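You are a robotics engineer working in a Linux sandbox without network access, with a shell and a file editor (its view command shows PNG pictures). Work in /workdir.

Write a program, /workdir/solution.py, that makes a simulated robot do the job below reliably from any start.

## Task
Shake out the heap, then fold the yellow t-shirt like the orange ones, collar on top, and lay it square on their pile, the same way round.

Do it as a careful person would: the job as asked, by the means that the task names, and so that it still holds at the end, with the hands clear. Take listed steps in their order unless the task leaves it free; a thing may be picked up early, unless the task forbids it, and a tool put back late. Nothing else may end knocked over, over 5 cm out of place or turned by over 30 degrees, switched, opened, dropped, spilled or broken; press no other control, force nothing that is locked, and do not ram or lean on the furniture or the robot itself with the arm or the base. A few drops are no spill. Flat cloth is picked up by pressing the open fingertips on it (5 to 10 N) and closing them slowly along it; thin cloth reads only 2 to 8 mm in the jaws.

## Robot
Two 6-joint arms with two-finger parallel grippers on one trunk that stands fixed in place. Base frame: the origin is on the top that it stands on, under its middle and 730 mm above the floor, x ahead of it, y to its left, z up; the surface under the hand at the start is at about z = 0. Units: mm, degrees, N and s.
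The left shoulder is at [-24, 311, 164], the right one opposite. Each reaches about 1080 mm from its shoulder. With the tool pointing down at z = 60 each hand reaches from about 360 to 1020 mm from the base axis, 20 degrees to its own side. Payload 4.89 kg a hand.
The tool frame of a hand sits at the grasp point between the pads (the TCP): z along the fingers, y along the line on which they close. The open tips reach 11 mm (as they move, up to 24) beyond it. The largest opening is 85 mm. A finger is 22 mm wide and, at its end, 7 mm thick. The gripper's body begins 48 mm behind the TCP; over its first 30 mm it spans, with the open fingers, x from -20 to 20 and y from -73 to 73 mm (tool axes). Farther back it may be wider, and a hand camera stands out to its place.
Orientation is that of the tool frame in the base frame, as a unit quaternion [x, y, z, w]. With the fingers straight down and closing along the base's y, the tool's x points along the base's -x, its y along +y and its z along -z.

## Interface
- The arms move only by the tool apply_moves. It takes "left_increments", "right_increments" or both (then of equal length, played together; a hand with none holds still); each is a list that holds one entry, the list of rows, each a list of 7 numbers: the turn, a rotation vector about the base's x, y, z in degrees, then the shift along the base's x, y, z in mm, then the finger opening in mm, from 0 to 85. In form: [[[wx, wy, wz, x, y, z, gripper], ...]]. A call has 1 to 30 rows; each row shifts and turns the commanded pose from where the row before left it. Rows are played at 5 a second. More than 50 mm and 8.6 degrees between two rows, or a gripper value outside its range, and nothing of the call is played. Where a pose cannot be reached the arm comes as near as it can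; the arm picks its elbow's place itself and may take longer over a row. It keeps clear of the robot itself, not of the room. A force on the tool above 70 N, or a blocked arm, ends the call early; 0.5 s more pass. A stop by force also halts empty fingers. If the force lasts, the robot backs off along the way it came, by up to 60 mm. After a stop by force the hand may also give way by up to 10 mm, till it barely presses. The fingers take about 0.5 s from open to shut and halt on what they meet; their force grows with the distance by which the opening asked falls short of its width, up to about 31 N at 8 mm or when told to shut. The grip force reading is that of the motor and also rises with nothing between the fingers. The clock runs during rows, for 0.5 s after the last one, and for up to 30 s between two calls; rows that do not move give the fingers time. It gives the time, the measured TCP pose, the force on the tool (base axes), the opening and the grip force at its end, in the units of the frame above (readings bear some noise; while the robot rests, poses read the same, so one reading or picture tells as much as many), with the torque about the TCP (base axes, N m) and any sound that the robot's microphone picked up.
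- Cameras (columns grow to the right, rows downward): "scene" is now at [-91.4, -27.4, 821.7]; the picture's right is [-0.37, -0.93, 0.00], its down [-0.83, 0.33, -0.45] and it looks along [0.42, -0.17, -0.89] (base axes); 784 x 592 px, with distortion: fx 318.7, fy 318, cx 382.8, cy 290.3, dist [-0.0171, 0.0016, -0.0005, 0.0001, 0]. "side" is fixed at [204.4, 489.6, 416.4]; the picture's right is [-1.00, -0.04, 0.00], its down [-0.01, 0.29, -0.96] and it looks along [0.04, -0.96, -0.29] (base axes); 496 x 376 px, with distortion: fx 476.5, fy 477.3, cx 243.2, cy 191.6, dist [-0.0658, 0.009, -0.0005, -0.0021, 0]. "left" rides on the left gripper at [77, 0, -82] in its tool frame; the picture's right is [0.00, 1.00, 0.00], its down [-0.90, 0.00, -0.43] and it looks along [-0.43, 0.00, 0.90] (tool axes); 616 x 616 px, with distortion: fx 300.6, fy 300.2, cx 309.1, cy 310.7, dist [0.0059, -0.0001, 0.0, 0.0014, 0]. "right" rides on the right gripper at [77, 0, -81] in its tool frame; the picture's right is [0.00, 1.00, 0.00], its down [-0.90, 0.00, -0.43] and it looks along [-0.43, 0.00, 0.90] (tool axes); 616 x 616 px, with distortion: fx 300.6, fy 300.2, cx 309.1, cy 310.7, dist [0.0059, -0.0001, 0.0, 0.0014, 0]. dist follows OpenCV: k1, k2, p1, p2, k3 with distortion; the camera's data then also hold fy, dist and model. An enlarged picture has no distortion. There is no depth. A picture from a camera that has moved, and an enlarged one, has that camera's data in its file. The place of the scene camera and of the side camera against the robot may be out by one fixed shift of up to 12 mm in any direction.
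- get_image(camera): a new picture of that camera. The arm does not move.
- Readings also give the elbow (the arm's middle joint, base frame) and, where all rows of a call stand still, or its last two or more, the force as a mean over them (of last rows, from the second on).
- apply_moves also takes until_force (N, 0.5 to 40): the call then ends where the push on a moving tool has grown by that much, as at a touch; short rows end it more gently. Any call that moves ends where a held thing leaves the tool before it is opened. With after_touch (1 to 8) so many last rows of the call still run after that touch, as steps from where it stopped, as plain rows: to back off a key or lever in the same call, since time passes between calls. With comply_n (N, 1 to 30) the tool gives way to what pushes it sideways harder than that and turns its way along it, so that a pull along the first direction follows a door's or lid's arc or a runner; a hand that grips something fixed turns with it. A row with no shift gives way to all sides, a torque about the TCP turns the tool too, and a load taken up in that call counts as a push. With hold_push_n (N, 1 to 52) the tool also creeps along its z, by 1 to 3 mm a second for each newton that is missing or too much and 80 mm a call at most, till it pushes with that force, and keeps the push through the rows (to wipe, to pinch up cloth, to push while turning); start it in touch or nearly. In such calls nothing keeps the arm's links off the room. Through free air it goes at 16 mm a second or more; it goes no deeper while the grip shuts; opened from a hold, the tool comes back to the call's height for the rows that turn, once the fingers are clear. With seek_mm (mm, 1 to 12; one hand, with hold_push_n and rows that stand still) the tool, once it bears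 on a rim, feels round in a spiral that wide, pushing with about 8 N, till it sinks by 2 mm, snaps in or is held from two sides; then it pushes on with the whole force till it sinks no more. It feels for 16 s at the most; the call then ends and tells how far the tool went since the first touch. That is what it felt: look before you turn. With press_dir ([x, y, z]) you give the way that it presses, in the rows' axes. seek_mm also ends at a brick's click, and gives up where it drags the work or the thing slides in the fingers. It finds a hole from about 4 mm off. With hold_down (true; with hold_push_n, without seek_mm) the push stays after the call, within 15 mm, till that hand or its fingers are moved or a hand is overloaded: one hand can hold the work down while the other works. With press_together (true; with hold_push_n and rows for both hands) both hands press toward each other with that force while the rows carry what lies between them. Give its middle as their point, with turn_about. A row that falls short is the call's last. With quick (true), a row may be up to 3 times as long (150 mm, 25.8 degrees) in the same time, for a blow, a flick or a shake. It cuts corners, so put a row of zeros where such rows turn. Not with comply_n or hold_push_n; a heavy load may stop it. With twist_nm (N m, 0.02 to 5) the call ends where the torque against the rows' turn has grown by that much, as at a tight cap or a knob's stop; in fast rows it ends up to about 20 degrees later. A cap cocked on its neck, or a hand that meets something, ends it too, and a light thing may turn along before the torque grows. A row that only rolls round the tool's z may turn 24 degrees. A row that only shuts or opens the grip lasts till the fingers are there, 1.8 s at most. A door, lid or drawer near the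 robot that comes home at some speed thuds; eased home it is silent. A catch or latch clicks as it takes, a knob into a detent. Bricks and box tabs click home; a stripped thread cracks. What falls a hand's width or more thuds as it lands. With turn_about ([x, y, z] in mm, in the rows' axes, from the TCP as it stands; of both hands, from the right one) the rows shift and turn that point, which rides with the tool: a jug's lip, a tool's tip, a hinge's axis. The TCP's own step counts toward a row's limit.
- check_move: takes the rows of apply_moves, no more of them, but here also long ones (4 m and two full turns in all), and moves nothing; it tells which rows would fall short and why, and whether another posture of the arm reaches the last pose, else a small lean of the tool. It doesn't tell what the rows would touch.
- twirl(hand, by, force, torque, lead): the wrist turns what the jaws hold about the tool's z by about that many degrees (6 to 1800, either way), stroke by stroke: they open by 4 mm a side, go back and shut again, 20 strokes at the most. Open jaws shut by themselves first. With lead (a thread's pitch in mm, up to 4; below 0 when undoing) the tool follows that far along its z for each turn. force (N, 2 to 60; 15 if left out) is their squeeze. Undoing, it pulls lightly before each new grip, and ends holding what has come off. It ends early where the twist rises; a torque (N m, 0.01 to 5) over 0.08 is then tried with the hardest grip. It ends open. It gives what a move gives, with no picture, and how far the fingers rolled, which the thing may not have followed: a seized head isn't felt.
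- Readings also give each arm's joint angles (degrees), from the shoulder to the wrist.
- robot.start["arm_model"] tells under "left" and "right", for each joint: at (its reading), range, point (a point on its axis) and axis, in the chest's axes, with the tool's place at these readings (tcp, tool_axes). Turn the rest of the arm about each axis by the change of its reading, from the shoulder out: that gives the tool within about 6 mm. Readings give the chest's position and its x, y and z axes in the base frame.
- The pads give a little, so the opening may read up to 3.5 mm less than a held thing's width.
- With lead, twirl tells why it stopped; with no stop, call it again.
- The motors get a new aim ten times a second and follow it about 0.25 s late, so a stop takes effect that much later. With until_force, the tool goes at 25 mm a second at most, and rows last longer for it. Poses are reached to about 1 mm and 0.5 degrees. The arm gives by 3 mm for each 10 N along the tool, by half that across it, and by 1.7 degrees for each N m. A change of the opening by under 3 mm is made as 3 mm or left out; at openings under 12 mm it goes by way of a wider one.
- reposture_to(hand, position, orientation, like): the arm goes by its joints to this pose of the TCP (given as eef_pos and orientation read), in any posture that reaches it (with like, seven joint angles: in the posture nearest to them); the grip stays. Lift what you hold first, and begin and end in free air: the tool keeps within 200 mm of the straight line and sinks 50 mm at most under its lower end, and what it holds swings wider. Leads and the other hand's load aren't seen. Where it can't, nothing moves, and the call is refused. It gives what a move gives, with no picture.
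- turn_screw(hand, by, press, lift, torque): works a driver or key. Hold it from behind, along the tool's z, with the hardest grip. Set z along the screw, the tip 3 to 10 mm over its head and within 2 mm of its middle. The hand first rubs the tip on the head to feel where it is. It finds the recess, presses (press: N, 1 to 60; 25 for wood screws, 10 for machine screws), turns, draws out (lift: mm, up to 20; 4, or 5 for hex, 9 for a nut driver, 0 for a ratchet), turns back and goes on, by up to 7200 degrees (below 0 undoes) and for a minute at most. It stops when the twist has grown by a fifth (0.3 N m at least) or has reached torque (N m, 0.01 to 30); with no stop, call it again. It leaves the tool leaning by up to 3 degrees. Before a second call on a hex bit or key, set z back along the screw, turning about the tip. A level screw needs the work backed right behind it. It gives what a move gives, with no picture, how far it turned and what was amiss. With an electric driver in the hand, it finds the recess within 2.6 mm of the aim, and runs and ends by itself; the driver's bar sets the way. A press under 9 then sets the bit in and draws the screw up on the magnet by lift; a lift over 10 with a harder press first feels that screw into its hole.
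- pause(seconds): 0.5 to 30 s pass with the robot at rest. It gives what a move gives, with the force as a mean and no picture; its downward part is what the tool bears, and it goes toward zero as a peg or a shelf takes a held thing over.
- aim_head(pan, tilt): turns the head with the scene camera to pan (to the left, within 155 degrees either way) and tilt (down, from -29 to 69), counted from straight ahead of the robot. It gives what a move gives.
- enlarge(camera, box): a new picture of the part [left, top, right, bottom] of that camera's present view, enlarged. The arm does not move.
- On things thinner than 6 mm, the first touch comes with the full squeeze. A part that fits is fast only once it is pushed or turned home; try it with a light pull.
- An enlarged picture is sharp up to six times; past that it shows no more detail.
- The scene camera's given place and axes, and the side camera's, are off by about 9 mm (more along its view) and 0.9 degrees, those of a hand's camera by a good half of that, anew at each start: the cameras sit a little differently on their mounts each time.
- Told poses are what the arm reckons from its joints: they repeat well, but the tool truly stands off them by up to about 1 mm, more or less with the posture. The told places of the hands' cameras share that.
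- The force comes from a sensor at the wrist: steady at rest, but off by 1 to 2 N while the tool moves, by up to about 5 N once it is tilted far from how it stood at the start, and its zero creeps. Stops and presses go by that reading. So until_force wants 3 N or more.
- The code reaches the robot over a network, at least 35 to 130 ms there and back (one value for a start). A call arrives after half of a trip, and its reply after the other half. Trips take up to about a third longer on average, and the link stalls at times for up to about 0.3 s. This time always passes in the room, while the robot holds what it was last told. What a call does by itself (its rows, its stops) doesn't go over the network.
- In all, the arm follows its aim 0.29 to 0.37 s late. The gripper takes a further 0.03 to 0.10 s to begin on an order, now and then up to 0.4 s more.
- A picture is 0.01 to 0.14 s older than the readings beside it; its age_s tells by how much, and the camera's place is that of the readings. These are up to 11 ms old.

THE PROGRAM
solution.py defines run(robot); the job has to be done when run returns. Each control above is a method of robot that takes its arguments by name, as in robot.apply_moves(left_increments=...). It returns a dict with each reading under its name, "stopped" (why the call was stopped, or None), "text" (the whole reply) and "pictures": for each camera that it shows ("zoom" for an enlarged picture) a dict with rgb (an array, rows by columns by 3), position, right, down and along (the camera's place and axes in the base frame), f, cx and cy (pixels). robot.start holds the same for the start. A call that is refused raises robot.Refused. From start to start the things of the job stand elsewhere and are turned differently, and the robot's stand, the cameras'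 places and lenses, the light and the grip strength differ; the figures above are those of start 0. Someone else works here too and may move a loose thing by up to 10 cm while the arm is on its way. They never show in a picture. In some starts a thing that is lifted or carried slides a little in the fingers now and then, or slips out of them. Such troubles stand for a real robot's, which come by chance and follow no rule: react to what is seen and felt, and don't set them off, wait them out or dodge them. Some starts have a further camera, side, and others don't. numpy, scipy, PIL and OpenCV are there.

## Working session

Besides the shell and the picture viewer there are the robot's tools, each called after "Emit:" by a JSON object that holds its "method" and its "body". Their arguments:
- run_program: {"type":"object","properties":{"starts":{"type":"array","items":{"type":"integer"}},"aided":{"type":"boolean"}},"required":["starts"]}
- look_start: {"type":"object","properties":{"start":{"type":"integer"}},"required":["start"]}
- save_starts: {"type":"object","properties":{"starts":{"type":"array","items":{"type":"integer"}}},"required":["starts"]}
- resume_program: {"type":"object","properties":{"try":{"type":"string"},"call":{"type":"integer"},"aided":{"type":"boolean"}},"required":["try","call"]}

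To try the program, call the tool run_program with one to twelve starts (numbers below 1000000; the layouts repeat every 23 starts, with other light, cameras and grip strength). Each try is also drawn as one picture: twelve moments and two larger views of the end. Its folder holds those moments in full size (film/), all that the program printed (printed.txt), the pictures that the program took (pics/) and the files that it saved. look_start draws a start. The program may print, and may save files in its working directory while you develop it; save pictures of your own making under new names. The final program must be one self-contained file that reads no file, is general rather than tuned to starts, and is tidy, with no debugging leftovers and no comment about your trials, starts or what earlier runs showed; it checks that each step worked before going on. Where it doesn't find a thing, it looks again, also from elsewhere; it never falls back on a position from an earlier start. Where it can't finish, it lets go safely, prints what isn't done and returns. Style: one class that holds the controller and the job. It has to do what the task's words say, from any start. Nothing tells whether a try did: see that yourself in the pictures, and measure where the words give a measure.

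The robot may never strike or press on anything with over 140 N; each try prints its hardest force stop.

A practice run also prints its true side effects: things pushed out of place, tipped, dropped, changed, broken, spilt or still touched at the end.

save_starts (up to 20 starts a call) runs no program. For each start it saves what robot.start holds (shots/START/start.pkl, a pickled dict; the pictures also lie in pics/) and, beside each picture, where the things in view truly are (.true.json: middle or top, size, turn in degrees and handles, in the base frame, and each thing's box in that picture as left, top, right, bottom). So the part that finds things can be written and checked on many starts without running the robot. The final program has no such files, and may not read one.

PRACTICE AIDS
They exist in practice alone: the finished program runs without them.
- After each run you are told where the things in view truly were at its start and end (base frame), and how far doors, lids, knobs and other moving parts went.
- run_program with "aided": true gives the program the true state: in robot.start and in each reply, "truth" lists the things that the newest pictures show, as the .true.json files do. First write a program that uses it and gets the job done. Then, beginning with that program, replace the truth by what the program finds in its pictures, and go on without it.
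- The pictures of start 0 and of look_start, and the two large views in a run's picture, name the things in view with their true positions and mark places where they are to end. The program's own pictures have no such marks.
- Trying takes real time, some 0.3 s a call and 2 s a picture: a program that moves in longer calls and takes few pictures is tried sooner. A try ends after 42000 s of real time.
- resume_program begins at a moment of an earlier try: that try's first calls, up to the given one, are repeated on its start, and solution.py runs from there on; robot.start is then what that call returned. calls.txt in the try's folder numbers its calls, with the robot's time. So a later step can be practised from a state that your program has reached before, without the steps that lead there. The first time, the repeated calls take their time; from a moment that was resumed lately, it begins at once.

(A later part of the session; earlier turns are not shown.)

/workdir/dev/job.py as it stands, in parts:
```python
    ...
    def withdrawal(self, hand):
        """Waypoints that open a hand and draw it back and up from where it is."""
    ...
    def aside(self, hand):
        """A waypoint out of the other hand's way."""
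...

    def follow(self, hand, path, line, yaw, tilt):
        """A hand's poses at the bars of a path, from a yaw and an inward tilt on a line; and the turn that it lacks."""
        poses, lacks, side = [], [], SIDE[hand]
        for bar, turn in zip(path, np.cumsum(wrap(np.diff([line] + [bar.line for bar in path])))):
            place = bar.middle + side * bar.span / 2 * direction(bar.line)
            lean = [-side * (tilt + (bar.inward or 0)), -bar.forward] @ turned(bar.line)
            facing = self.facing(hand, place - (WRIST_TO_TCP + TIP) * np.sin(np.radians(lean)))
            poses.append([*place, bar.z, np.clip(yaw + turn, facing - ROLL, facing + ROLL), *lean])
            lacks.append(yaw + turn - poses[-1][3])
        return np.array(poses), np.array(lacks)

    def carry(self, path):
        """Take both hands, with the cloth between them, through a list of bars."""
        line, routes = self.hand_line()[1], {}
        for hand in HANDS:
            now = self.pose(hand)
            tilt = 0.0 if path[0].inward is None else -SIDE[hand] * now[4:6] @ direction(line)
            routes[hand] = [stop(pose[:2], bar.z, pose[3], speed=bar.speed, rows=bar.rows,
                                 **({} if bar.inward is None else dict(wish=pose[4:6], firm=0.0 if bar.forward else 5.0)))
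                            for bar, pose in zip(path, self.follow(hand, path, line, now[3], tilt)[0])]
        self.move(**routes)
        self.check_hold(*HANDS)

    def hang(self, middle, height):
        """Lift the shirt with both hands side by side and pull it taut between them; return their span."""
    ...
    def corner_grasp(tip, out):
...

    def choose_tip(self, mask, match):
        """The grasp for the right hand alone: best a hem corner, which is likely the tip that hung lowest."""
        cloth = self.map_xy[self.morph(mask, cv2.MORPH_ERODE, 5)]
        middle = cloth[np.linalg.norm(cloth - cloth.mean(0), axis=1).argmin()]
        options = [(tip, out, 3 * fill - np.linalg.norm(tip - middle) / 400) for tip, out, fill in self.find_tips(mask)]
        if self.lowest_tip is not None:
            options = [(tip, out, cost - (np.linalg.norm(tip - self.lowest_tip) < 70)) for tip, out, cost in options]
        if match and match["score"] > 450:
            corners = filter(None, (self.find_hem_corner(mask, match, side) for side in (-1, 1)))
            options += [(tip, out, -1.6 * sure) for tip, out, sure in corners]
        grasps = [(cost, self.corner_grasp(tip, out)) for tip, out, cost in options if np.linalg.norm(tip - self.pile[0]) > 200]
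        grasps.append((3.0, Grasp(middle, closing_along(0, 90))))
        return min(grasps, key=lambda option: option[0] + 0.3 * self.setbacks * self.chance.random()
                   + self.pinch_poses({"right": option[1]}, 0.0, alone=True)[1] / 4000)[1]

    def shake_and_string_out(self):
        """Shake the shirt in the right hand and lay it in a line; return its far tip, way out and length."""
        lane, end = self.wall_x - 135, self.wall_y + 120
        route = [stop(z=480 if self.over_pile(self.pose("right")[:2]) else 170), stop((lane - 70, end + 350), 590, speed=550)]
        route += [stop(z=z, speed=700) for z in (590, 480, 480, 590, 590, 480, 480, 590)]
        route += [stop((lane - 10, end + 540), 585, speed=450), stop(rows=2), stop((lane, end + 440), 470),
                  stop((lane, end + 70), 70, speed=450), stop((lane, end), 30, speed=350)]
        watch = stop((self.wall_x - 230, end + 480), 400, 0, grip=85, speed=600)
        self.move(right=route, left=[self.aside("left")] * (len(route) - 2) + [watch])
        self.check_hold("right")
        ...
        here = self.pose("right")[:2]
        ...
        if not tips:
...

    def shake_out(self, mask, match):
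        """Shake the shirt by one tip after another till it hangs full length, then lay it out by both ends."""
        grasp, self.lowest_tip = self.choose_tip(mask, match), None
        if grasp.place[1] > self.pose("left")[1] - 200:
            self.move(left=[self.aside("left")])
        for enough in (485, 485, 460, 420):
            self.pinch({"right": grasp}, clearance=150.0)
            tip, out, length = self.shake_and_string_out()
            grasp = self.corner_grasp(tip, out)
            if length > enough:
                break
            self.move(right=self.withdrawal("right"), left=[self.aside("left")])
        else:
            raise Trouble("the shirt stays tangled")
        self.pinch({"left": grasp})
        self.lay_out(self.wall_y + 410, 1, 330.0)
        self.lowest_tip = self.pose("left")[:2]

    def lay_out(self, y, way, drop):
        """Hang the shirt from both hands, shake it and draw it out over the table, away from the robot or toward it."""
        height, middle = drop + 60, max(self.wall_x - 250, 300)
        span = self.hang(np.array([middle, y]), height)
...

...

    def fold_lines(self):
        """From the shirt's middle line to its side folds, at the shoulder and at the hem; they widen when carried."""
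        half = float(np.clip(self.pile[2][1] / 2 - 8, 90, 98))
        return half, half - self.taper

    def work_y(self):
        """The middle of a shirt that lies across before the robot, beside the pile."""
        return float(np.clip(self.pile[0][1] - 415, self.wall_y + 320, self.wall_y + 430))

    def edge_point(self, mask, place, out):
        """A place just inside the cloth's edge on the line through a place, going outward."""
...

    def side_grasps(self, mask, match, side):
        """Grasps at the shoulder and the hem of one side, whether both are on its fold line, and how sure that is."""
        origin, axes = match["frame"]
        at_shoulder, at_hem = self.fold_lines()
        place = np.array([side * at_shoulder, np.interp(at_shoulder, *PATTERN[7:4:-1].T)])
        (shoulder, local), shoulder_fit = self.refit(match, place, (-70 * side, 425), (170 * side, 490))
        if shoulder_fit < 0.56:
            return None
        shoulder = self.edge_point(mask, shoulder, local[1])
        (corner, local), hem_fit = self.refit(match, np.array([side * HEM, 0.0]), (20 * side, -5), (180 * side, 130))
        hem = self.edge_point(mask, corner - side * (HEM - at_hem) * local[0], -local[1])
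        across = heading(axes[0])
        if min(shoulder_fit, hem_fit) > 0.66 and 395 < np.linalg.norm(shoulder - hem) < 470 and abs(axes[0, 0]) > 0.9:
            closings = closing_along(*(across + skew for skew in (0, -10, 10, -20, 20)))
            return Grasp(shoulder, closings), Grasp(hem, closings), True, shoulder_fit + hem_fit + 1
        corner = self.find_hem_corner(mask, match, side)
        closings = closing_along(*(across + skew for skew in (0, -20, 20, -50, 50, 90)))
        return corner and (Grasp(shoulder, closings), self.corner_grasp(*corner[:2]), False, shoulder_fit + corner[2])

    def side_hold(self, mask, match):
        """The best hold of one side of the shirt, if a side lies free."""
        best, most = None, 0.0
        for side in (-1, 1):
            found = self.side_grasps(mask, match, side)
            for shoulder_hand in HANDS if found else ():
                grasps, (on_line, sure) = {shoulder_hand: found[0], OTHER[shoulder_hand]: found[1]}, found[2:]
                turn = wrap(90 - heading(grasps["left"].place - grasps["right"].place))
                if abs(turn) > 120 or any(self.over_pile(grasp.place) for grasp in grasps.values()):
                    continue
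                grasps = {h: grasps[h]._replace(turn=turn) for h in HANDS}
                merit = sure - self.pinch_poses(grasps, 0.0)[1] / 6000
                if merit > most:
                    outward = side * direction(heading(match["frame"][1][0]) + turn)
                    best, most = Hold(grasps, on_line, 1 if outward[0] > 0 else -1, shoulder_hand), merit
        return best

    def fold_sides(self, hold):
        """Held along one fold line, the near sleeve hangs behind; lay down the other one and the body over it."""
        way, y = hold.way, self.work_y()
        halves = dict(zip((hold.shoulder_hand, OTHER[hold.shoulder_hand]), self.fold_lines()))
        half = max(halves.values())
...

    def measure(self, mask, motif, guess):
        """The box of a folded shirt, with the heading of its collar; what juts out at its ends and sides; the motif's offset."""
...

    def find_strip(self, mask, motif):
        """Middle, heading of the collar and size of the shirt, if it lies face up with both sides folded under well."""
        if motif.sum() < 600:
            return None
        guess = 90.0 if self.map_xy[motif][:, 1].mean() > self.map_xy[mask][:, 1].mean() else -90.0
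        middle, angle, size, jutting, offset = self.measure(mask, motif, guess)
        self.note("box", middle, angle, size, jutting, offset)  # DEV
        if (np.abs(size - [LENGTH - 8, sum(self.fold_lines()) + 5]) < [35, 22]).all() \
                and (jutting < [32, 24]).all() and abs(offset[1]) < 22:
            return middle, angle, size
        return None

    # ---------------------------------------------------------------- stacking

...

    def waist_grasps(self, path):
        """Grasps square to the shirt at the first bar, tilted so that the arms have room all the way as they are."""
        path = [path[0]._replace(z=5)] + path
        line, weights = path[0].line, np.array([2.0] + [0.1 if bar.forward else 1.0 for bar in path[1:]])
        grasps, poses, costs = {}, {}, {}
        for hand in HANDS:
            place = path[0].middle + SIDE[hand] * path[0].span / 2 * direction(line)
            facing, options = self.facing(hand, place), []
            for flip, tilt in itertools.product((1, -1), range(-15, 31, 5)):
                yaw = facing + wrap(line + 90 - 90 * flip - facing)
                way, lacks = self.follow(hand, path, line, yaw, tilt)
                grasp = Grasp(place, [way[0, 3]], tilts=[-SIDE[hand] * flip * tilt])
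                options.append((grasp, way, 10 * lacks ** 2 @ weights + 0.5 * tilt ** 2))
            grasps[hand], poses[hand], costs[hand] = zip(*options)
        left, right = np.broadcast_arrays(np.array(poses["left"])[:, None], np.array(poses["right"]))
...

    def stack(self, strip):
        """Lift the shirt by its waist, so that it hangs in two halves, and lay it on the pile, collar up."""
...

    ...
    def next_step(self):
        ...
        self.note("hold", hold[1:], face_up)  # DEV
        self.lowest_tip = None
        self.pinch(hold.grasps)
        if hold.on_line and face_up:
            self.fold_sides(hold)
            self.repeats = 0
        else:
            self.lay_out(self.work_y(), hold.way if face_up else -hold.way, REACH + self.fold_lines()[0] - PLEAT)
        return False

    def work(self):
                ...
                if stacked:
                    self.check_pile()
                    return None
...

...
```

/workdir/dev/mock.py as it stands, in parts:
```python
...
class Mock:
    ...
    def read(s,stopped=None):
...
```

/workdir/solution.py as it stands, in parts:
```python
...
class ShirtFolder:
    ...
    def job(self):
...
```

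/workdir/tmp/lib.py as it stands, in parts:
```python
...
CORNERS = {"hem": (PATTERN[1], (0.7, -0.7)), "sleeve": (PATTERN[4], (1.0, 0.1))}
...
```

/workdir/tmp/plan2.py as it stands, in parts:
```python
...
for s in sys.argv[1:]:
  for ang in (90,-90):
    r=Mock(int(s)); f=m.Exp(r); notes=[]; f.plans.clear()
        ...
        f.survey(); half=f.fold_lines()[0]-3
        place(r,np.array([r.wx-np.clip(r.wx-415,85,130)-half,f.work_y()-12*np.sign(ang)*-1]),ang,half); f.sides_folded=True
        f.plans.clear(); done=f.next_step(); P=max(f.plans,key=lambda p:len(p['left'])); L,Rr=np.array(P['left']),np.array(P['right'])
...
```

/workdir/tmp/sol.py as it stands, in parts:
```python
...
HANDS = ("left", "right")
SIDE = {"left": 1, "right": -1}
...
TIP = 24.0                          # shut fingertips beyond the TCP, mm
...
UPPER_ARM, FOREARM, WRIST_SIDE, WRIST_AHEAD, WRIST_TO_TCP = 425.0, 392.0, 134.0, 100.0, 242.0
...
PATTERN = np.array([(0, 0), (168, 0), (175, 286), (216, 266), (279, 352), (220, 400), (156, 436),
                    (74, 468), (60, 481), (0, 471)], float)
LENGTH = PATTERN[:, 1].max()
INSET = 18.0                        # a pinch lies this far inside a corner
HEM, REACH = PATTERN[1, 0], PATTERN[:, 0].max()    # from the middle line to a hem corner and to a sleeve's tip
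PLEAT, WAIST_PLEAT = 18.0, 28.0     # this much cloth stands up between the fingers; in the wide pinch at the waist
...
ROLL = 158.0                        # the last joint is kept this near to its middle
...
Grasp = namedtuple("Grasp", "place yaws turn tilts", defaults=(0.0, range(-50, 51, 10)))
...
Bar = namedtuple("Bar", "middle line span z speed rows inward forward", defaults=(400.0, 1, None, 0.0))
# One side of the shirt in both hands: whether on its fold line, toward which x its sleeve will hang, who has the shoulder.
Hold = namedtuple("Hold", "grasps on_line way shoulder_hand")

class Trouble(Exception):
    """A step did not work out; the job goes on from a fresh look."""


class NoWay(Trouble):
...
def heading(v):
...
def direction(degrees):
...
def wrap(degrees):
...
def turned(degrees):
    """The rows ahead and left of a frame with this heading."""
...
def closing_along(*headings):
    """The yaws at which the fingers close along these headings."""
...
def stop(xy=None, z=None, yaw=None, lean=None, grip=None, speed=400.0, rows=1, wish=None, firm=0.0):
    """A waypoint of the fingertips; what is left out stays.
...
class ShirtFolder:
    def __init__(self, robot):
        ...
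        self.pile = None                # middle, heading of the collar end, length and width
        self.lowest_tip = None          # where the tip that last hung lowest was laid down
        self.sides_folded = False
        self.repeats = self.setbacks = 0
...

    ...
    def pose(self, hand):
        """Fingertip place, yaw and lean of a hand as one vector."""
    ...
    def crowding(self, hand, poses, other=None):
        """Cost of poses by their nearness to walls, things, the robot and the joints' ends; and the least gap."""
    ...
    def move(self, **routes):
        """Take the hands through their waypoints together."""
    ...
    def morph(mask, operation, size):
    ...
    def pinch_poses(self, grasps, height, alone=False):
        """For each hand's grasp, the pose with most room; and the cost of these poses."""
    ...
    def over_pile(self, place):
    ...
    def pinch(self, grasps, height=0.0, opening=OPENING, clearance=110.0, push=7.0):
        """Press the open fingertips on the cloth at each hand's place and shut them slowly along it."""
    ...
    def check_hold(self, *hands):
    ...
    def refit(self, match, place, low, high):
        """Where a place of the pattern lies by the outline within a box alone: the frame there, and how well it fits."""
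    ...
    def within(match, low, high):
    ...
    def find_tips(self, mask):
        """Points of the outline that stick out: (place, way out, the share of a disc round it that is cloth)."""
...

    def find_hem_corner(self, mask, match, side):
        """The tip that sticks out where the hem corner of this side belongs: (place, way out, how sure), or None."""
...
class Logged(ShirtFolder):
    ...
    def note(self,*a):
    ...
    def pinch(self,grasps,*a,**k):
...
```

```bash
cd /workdir; python3 - <<'EOF'
def sub(path,old,new,count=1):
    s=open(path).read(); assert old in s,(path,old[:60]); open(path,'w').write(s.replace(old,new,count))
def cut(path,a,b,new):
    s=open(path).read(); i=s.index(a); j=s.index(b,i) if b else len(s); open(path,'w').write(s[:i]+new+s[j:])
J='dev/job.py'; H='dev/head.py'; M='dev/match.py'
cut(H,'# One side of the shirt in both hands','\n\n\nclass Trouble','''# A shoulder in the right hand and the hem in the left: whether on the fold line, and toward which x the sleeve will hang.
Hold = namedtuple("Hold", "grasps on_line way")''')
sub(H,'''
LENGTH = PATTERN''','''CORNERS = {"hem": (PATTERN[1], (0.7, -0.7)), "sleeve": (PATTERN[4], (1.0, 0.1))}     # place and way out
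LENGTH = PATTERN''')
cut(M,'    def find_hem_corner',None,'''    def find_corner(self, mask, match, kind, side):
        """The tip that sticks out where a corner of the pattern belongs: (place, way out, how sure), or None."""
        origin, axes = match["frame"]
        corner, outward = np.multiply(CORNERS[kind], [side, 1])
        seen = max(match["fits"][self.within(match, corner - 90, corner + 90)].mean(), 0.6)
        tips = [(tip, out, seen - np.linalg.norm(tip - origin - corner @ axes) / 260 - 0.15 * (1 - out @ (outward @ axes)))
                for tip, out, _ in self.find_tips(mask)]
        return max((tip for tip in tips if tip[2] > 0.1), key=lambda tip: tip[2], default=None)
''')
cut(J,'    def choose_tip','    def shake_and_string_out','''    def choose_tip(self, mask, match):
        """The grasp for the right hand alone, and whether it is at the tip of a sleeve, which is best."""
        cloth = self.map_xy[self.morph(mask, cv2.MORPH_ERODE, 5)]
        middle = cloth[np.linalg.norm(cloth - cloth.mean(0), axis=1).argmin()]
        tips = [(3 * fill - np.linalg.norm(tip - middle) / 400, tip, out, False) for tip, out, fill in self.find_tips(mask)]
        if match and match["score"] > 450:
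            for kind, side in itertools.product(CORNERS, (-1, 1)):
                corner = self.find_corner(mask, match, kind, side)
                if corner:
                    tips.append((-corner[2] * (3 if kind == "sleeve" else 1), *corner[:2], kind == "sleeve"))
        options = [(cost, self.corner_grasp(tip, out), sleeve) for cost, tip, out, sleeve in tips
                   if np.linalg.norm(tip - self.pile[0]) > 200] + [(3.0, Grasp(middle, closing_along(0, 90)), False)]
        return min(options, key=lambda option: option[0] + 0.3 * self.setbacks * self.chance.random()
                   + self.pinch_poses({"right": option[1]}, 0.0, alone=True)[1] / 4000)[1:]

''')
cut(J,'    def shake_out','    def lay_out','''    def shake_out(self, mask, match):
        """Shake the shirt by one tip after another till it hangs full length, then lay it out by both ends.

        From a sleeve the opposite hem corner hangs lowest, and the other way round.
        """
        grasp, by_sleeve = self.choose_tip(mask, match)
        if grasp.place[1] > self.pose("left")[1] - 200:
            self.move(left=[self.aside("left")])
        for enough in (450, 540, 450, 420) if by_sleeve else (490, 520, 460, 470, 420):
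            self.pinch({"right": grasp}, clearance=150.0)
            tip, out, length = self.shake_and_string_out()
            grasp = self.corner_grasp(tip, out)
            if length > enough:
                break
            self.move(right=self.withdrawal("right"), left=[self.aside("left")])
        else:
            raise Trouble("the shirt stays tangled")
        self.pinch({"left": grasp})
        self.lay_out(self.wall_y + 410, 1, 330.0)

''')
cut(J,'    def fold_lines','    def edge_point','''    def fold_lines(self):
        """From the shirt's middle line to its side folds, at each hand; the folds widen a little when carried."""
        half = float(np.clip(self.pile[2][1] / 2 - 8, 90, 98))
        return {"right": half, "left": half - self.taper}

    def work_y(self):
        """The middle of a shirt that lies across before the robot, beside the pile."""
        return float(np.clip(self.pile[0][1] - 400, self.wall_y + 320, self.shoulder["right"][1] + 230))

''')
cut(J,'    def side_grasps','    def measure','''    def side_grasps(self, mask, match, side):
        """Grasps at the hem and the shoulder of one side, whether both are on its fold line, and how sure that is."""
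        axes, halves = match["frame"][1], self.fold_lines()
        place = np.array([side * halves["right"], np.interp(halves["right"], *PATTERN[7:4:-1].T)])
        (shoulder, local), shoulder_fit = self.refit(match, place, (-70 * side, 425), (170 * side, 490))
        if shoulder_fit < 0.56:
            return None
        shoulder = self.edge_point(mask, shoulder, local[1])
        (corner, local), hem_fit = self.refit(match, np.array([side * HEM, 0.0]), (20 * side, -5), (180 * side, 130))
        hem = self.edge_point(mask, corner - side * (HEM - halves["left"]) * local[0], -local[1])
        across = heading(axes[0])
        if min(shoulder_fit, hem_fit) > 0.66 and 395 < np.linalg.norm(shoulder - hem) < 470 and abs(axes[0, 0]) > 0.9:
            closings = closing_along(*(across + skew for skew in (0, -10, 10, -20, 20)))
            return Grasp(hem, closings), Grasp(shoulder, closings), True, shoulder_fit + hem_fit + 1
        corner = self.find_corner(mask, match, "hem", side)
        closings = closing_along(*(across + skew for skew in (0, -20, 20, -50, 50, 90)))
        return corner and (self.corner_grasp(*corner[:2]), Grasp(shoulder, closings), False, shoulder_fit + corner[2])

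    def side_hold(self, mask, match):
        """The best hold of one side of the shirt, if a side lies free with its shoulder to the right."""
        best, most = None, 0.0
        for side in (-1, 1):
            found = self.side_grasps(mask, match, side)
            if not found:
                continue
            hem, shoulder, on_line, sure = found
            turn = wrap(90 - heading(hem.place - shoulder.place))
            if abs(turn) > 115 or self.over_pile(hem.place) or self.over_pile(shoulder.place):
                continue
            grasps = {"left": hem._replace(turn=turn), "right": shoulder._replace(turn=turn)}
            merit = sure - self.pinch_poses(grasps, 0.0)[1] / 6000
            if merit > most:
                outward = side * direction(heading(match["frame"][1][0]) + turn)
                best, most = Hold(grasps, on_line, 1 if outward[0] > 0 else -1), merit
        return best

    def fold_sides(self, way):
        """Held along one fold line, its sleeve hangs behind; lay down the other sleeve, turn back and lay the body over it."""
        y, halves = self.work_y(), self.fold_lines()
        half = halves["right"]
        crease = self.wall_x - np.clip(self.wall_x - 420, 80, 115) - (2 * half if way > 0 else 0)
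        flap = REACH - half
        span = self.hang(np.array([crease + way * (flap + 15), y]), REACH + half - PLEAT + 25)
        routes = {}
        for hand in HANDS:
            body = 2 * halves[hand] - PLEAT - self.z_depth
            path = [(flap + 5, body + flap + 12, 200, 1), (-10, body, 200, 1), (-10, body, 200, 2), (50, body - 35, 200, 1),
                    (body - 43, 62, 200, 1), (body - 2, 14, 150, 1)]
            routes[hand] = [stop((crease + way * ahead, y + SIDE[hand] * span / 2), z, speed=speed, rows=rows)
                            for ahead, z, speed, rows in path]
        self.sides_folded = True
        self.move(**routes)
        self.check_hold(*HANDS)

''')
cut(J,'    def find_strip','    # ---------------------------------------------------------------- stacking','''    def find_strip(self, mask, motif):
        """Middle, heading of the collar and size of the shirt, if it lies face up with both sides folded under well."""
        if motif.sum() < 600:
            return None
        middle, angle, size, jutting, offset = self.measure(mask, motif, -90.0)
        self.note("box", middle, angle, size, jutting, offset)  # DEV
        if (np.abs(size - [LENGTH - 8, sum(self.fold_lines().values()) + 5]) < [35, 22]).all() \\
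                and (jutting < [32, 24]).all() and offset[0] > 0 and abs(offset[1]) < 22:
            return middle, angle, size
        return None

''')
cut(J,'    def waist_grasps','    def stack','''    def waist_grasps(self, path):
        """Grasps square to the shirt at the first bar, tilted so that the arms have room all the way as they are."""
        path = [path[0]._replace(z=5)] + path
        line, tilts, poses = path[0].line, np.arange(-15, 31, 5), {}
        for hand in HANDS:      # the cameras point away from each other
            poses[hand] = np.array([self.follow(hand, path, line, line - 90 - 90 * SIDE[hand], tilt) for tilt in tilts])
        left, right = np.broadcast_arrays(poses["left"][:, None], poses["right"])
        costs = self.crowding("left", left, right)[0] + self.crowding("right", right, left)[0]
        costs = costs @ ([3.0] + [0.1 if bar.forward else 1.0 for bar in path[1:]]) + 0.5 * np.add.outer(tilts ** 2, tilts ** 2)
        picks = np.unravel_index(costs.argmin(), costs.shape)
        self.note("waist", costs.min(), tilts[list(picks)])  # DEV
        return {h: Grasp(poses[h][pick, 0, :2], [poses[h][pick, 0, 3]], tilts=[tilts[pick]]) for h, pick in zip(HANDS, picks)}

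''')
cut(J,'    def follow','    def carry','''    def follow(self, hand, path, line, yaw, tilt):
        """A hand's poses at the bars of a path, when it starts on a line with this yaw and inward tilt."""
        poses, side = [], SIDE[hand]
        for bar, turn in zip(path, np.cumsum(wrap(np.diff([line] + [bar.line for bar in path])))):
            place = bar.middle + side * bar.span / 2 * direction(bar.line)
            lean = [-side * (tilt + (bar.inward or 0)), -bar.forward] @ turned(bar.line)
            facing = self.facing(hand, place - (WRIST_TO_TCP + TIP) * np.sin(np.radians(lean)))
            poses.append([*place, bar.z, np.clip(yaw + turn, facing - ROLL, facing + ROLL), *lean])
        return np.array(poses)

''')
sub(J,'self.follow(hand, path, line, now[3], tilt)[0])]','self.follow(hand, path, line, now[3], tilt))]')
sub(J,'''        self.lowest_tip = None
        self.pinch(hold.grasps)''','''        self.pinch(hold.grasps)''')
sub(J,'self.fold_sides(hold)\n','self.fold_sides(hold.way)\n')
sub(J,'REACH + self.fold_lines()[0] - PLEAT','REACH + self.fold_lines()["right"] - PLEAT')
sub('dev/ctl.py','''        self.lowest_tip = None          # where the tip that last hung lowest was laid down
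''','')
EOF
python3 dev/build.py tmp/sol.py head ctl survey match job log ids e8
cd tmp; sed -i 's/for ang in (90,-90):/for ang in (-90,):/; s/f.fold_lines()\[0\]/f.fold_lines()["right"]/; s/np.clip(r.wx-415,85,130)/np.clip(r.wx-420,80,115)/; s/        f.check_pile()/        f.measure=lambda *a:(f.pile[0],f.pile[1],f.pile[2]+[12,8],np.zeros((2,2)),np.zeros(2)); f.check_pile()/; s/'"'waist'"'/'"'waist','reach'"'/' plan2.py
export OMP_NUM_THREADS=1 OPENBLAS_NUM_THREADS=1; (python3 plan2.py 0 2 6 9 20 8 22 > a.txt 2>&1 & python3 plan2.py 17 13 11 18 21 1 4 > b.txt 2>&1; wait); cat a.txt b.txt
```

```text
Traceback (most recent call last):
  File "/workdir/tmp/plan2.py", line 1, in <module>
    from late2 import *
  File "/workdir/tmp/late2.py", line 5, in <module>
    spec=importlib.util.spec_from_file_location('sol','/workdir/tmp/sol.py'); m=importlib.util.module_from_spec(spec); spec.loader.exec_module(m)
                                                                                                                       ~~~~~~~~~~~~~~~~~~~~~~~^^^
  File "/workdir/tmp/sol.py", line 28
    (74, 468), (60, 481), (0, 471)], float)CORNERS = {"hem": (PATTERN[1], (0.7, -0.7)), "sleeve": (PATTERN[4], (1.0, 0.1))}     # place and way out
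                                           ^^^^^^^
SyntaxError: invalid syntax
Traceback (most recent call last):
  File "/workdir/tmp/plan2.py", line 1, in <module>
    from late2 import *
  File "/workdir/tmp/late2.py", line 5, in <module>
    spec=importlib.util.spec_from_file_location('sol','/workdir/tmp/sol.py'); m=importlib.util.module_from_spec(spec); spec.loader.exec_module(m)
                                                                                                                       ~~~~~~~~~~~~~~~~~~~~~~~^^^
  File "/workdir/tmp/sol.py", line 28
    (74, 468), (60, 481), (0, 471)], float)CORNERS = {"hem": (PATTERN[1], (0.7, -0.7)), "sleeve": (PATTERN[4], (1.0, 0.1))}     # place and way out
                                           ^^^^^^^
SyntaxError: invalid syntax
```

```bash
cd /workdir; ls; ls dev tmp; cat dev/head.py
```

```text
__pycache__
dev
pics
runs
shots
solution.py
start0
tmp
dev:
build.py
ctl.py
ctl_014.py
e1.py
e2.py
e3.py
e4.py
e5.py
e6.py
e7.py
e8.py
head.py
ids.py
job.py
job_010.py
job_014.py
job_old.py
layouts.json
lib0.py
log.py
m.sh
match.py
match_014.py
mock.py
runmock.py
survey.py

tmp:
a.txt
b.txt
chk.npz
chk.py
chk2.py
chk3.py
chk4.py
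common.py
fin.py
geo.py
holds.py
late.py
late2.py
lib.py
loc1.py
looks.py
m1.png
m2.png
mock0
mock13
mock2
mock22
mock5
mock7
mock9
mont.py
mv.py
o1.py
pile1.py
pile2.py
plan1.py
plan2.py
plans_late.json
side.py
sol.py
st1.py
stages.py
t1.py
t2.py
tr1.py
v1.py
"""Shake out the yellow t-shirt, fold it like the orange ones and lay it on their pile."""
import contextlib
import itertools
import math
from collections import namedtuple

import cv2
import numpy as np
from scipy import ndimage
from scipy.spatial.transform import Rotation

HANDS = ("left", "right")
SIDE = {"left": 1, "right": -1}
OTHER = {"left": "right", "right": "left"}
DOWN = np.diag([-1.0, 1.0, -1.0])   # tool axes with the fingers down, closing along y
ROW_TIME = 0.2
OPENING = 40.0                      # of the fingers for a pinch, mm
TIP = 24.0                          # shut fingertips beyond the TCP, mm

# Arm dimensions, mm.
UPPER_ARM, FOREARM, WRIST_SIDE, WRIST_AHEAD, WRIST_TO_TCP = 425.0, 392.0, 134.0, 100.0, 242.0

# Top view of the table: base-frame place of its first pixel, mm per pixel, size.
MAP_X, MAP_Y, MAP_STEP, MAP_SHAPE = 760.0, 620.0, 2.0, (480, 720)

# The flat shirt, mm: across from its middle line and along from the hem. Half of the outline and its corners.
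PATTERN = np.array([(0, 0), (168, 0), (175, 286), (216, 266), (279, 352), (220, 400), (156, 436),
                    (74, 468), (60, 481), (0, 471)], float)CORNERS = {"hem": (PATTERN[1], (0.7, -0.7)), "sleeve": (PATTERN[4], (1.0, 0.1))}     # place and way out
LENGTH = PATTERN[:, 1].max()
INSET = 18.0                        # a pinch lies this far inside a corner
HEM, REACH = PATTERN[1, 0], PATTERN[:, 0].max()    # from the middle line to a hem corner and to a sleeve's tip
PLEAT, WAIST_PLEAT = 18.0, 28.0     # this much cloth stands up between the fingers; in the wide pinch at the waist

PILE_TOP = 47.0
ROLL = 158.0                        # the last joint is kept this near to its middle
TIME_LIMIT = 620.0

# Where to pinch, the yaws that the hand may have there (the best first), its turn to come and the tilts it may have.
Grasp = namedtuple("Grasp", "place yaws turn tilts", defaults=(0.0, range(-50, 51, 10)))
# Both hands level: the middle and the heading of the line from the right one to the left one, its length and height;
# the speed and least number of rows on the way there; how much the hands should lean inward and forward, if it matters.
Bar = namedtuple("Bar", "middle line span z speed rows inward forward", defaults=(400.0, 1, None, 0.0))
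# A shoulder in the right hand and the hem in the left: whether on the fold line, and toward which x the sleeve will hang.
Hold = namedtuple("Hold", "grasps on_line way")


class Trouble(Exception):
    """A step did not work out; the job goes on from a fresh look."""


class NoWay(Trouble):
    """The planner found no free way; nothing has moved."""


def unit(v):
    v = np.asarray(v, float)
    return v / np.maximum(np.linalg.norm(v, axis=-1, keepdims=True), 1e-9)


def heading(v):
    return math.degrees(math.atan2(v[1], v[0]))


def direction(degrees):
    return np.array([math.cos(math.radians(degrees)), math.sin(math.radians(degrees))])


def wrap(degrees):
    return (degrees + 180.0) % 360.0 - 180.0


def turned(degrees):
    """The rows ahead and left of a frame with this heading."""
    return np.stack([direction(degrees), direction(degrees + 90)])


def closing_along(*headings):
    """The yaws at which the fingers close along these headings."""
    return [wrap(line + quarter) for line in headings for quarter in (90, -90)]


def stop(xy=None, z=None, yaw=None, lean=None, grip=None, speed=400.0, rows=1, wish=None, firm=0.0):
    """A waypoint of the fingertips; what is left out stays.

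    The planner picks a missing lean near the wish, and firm holds it there about the line on which the fingers close.
    """
    return dict(xy=xy, z=z, yaw=yaw, lean=lean, grip=grip, speed=speed, rows=rows, wish=wish, firm=firm)
```

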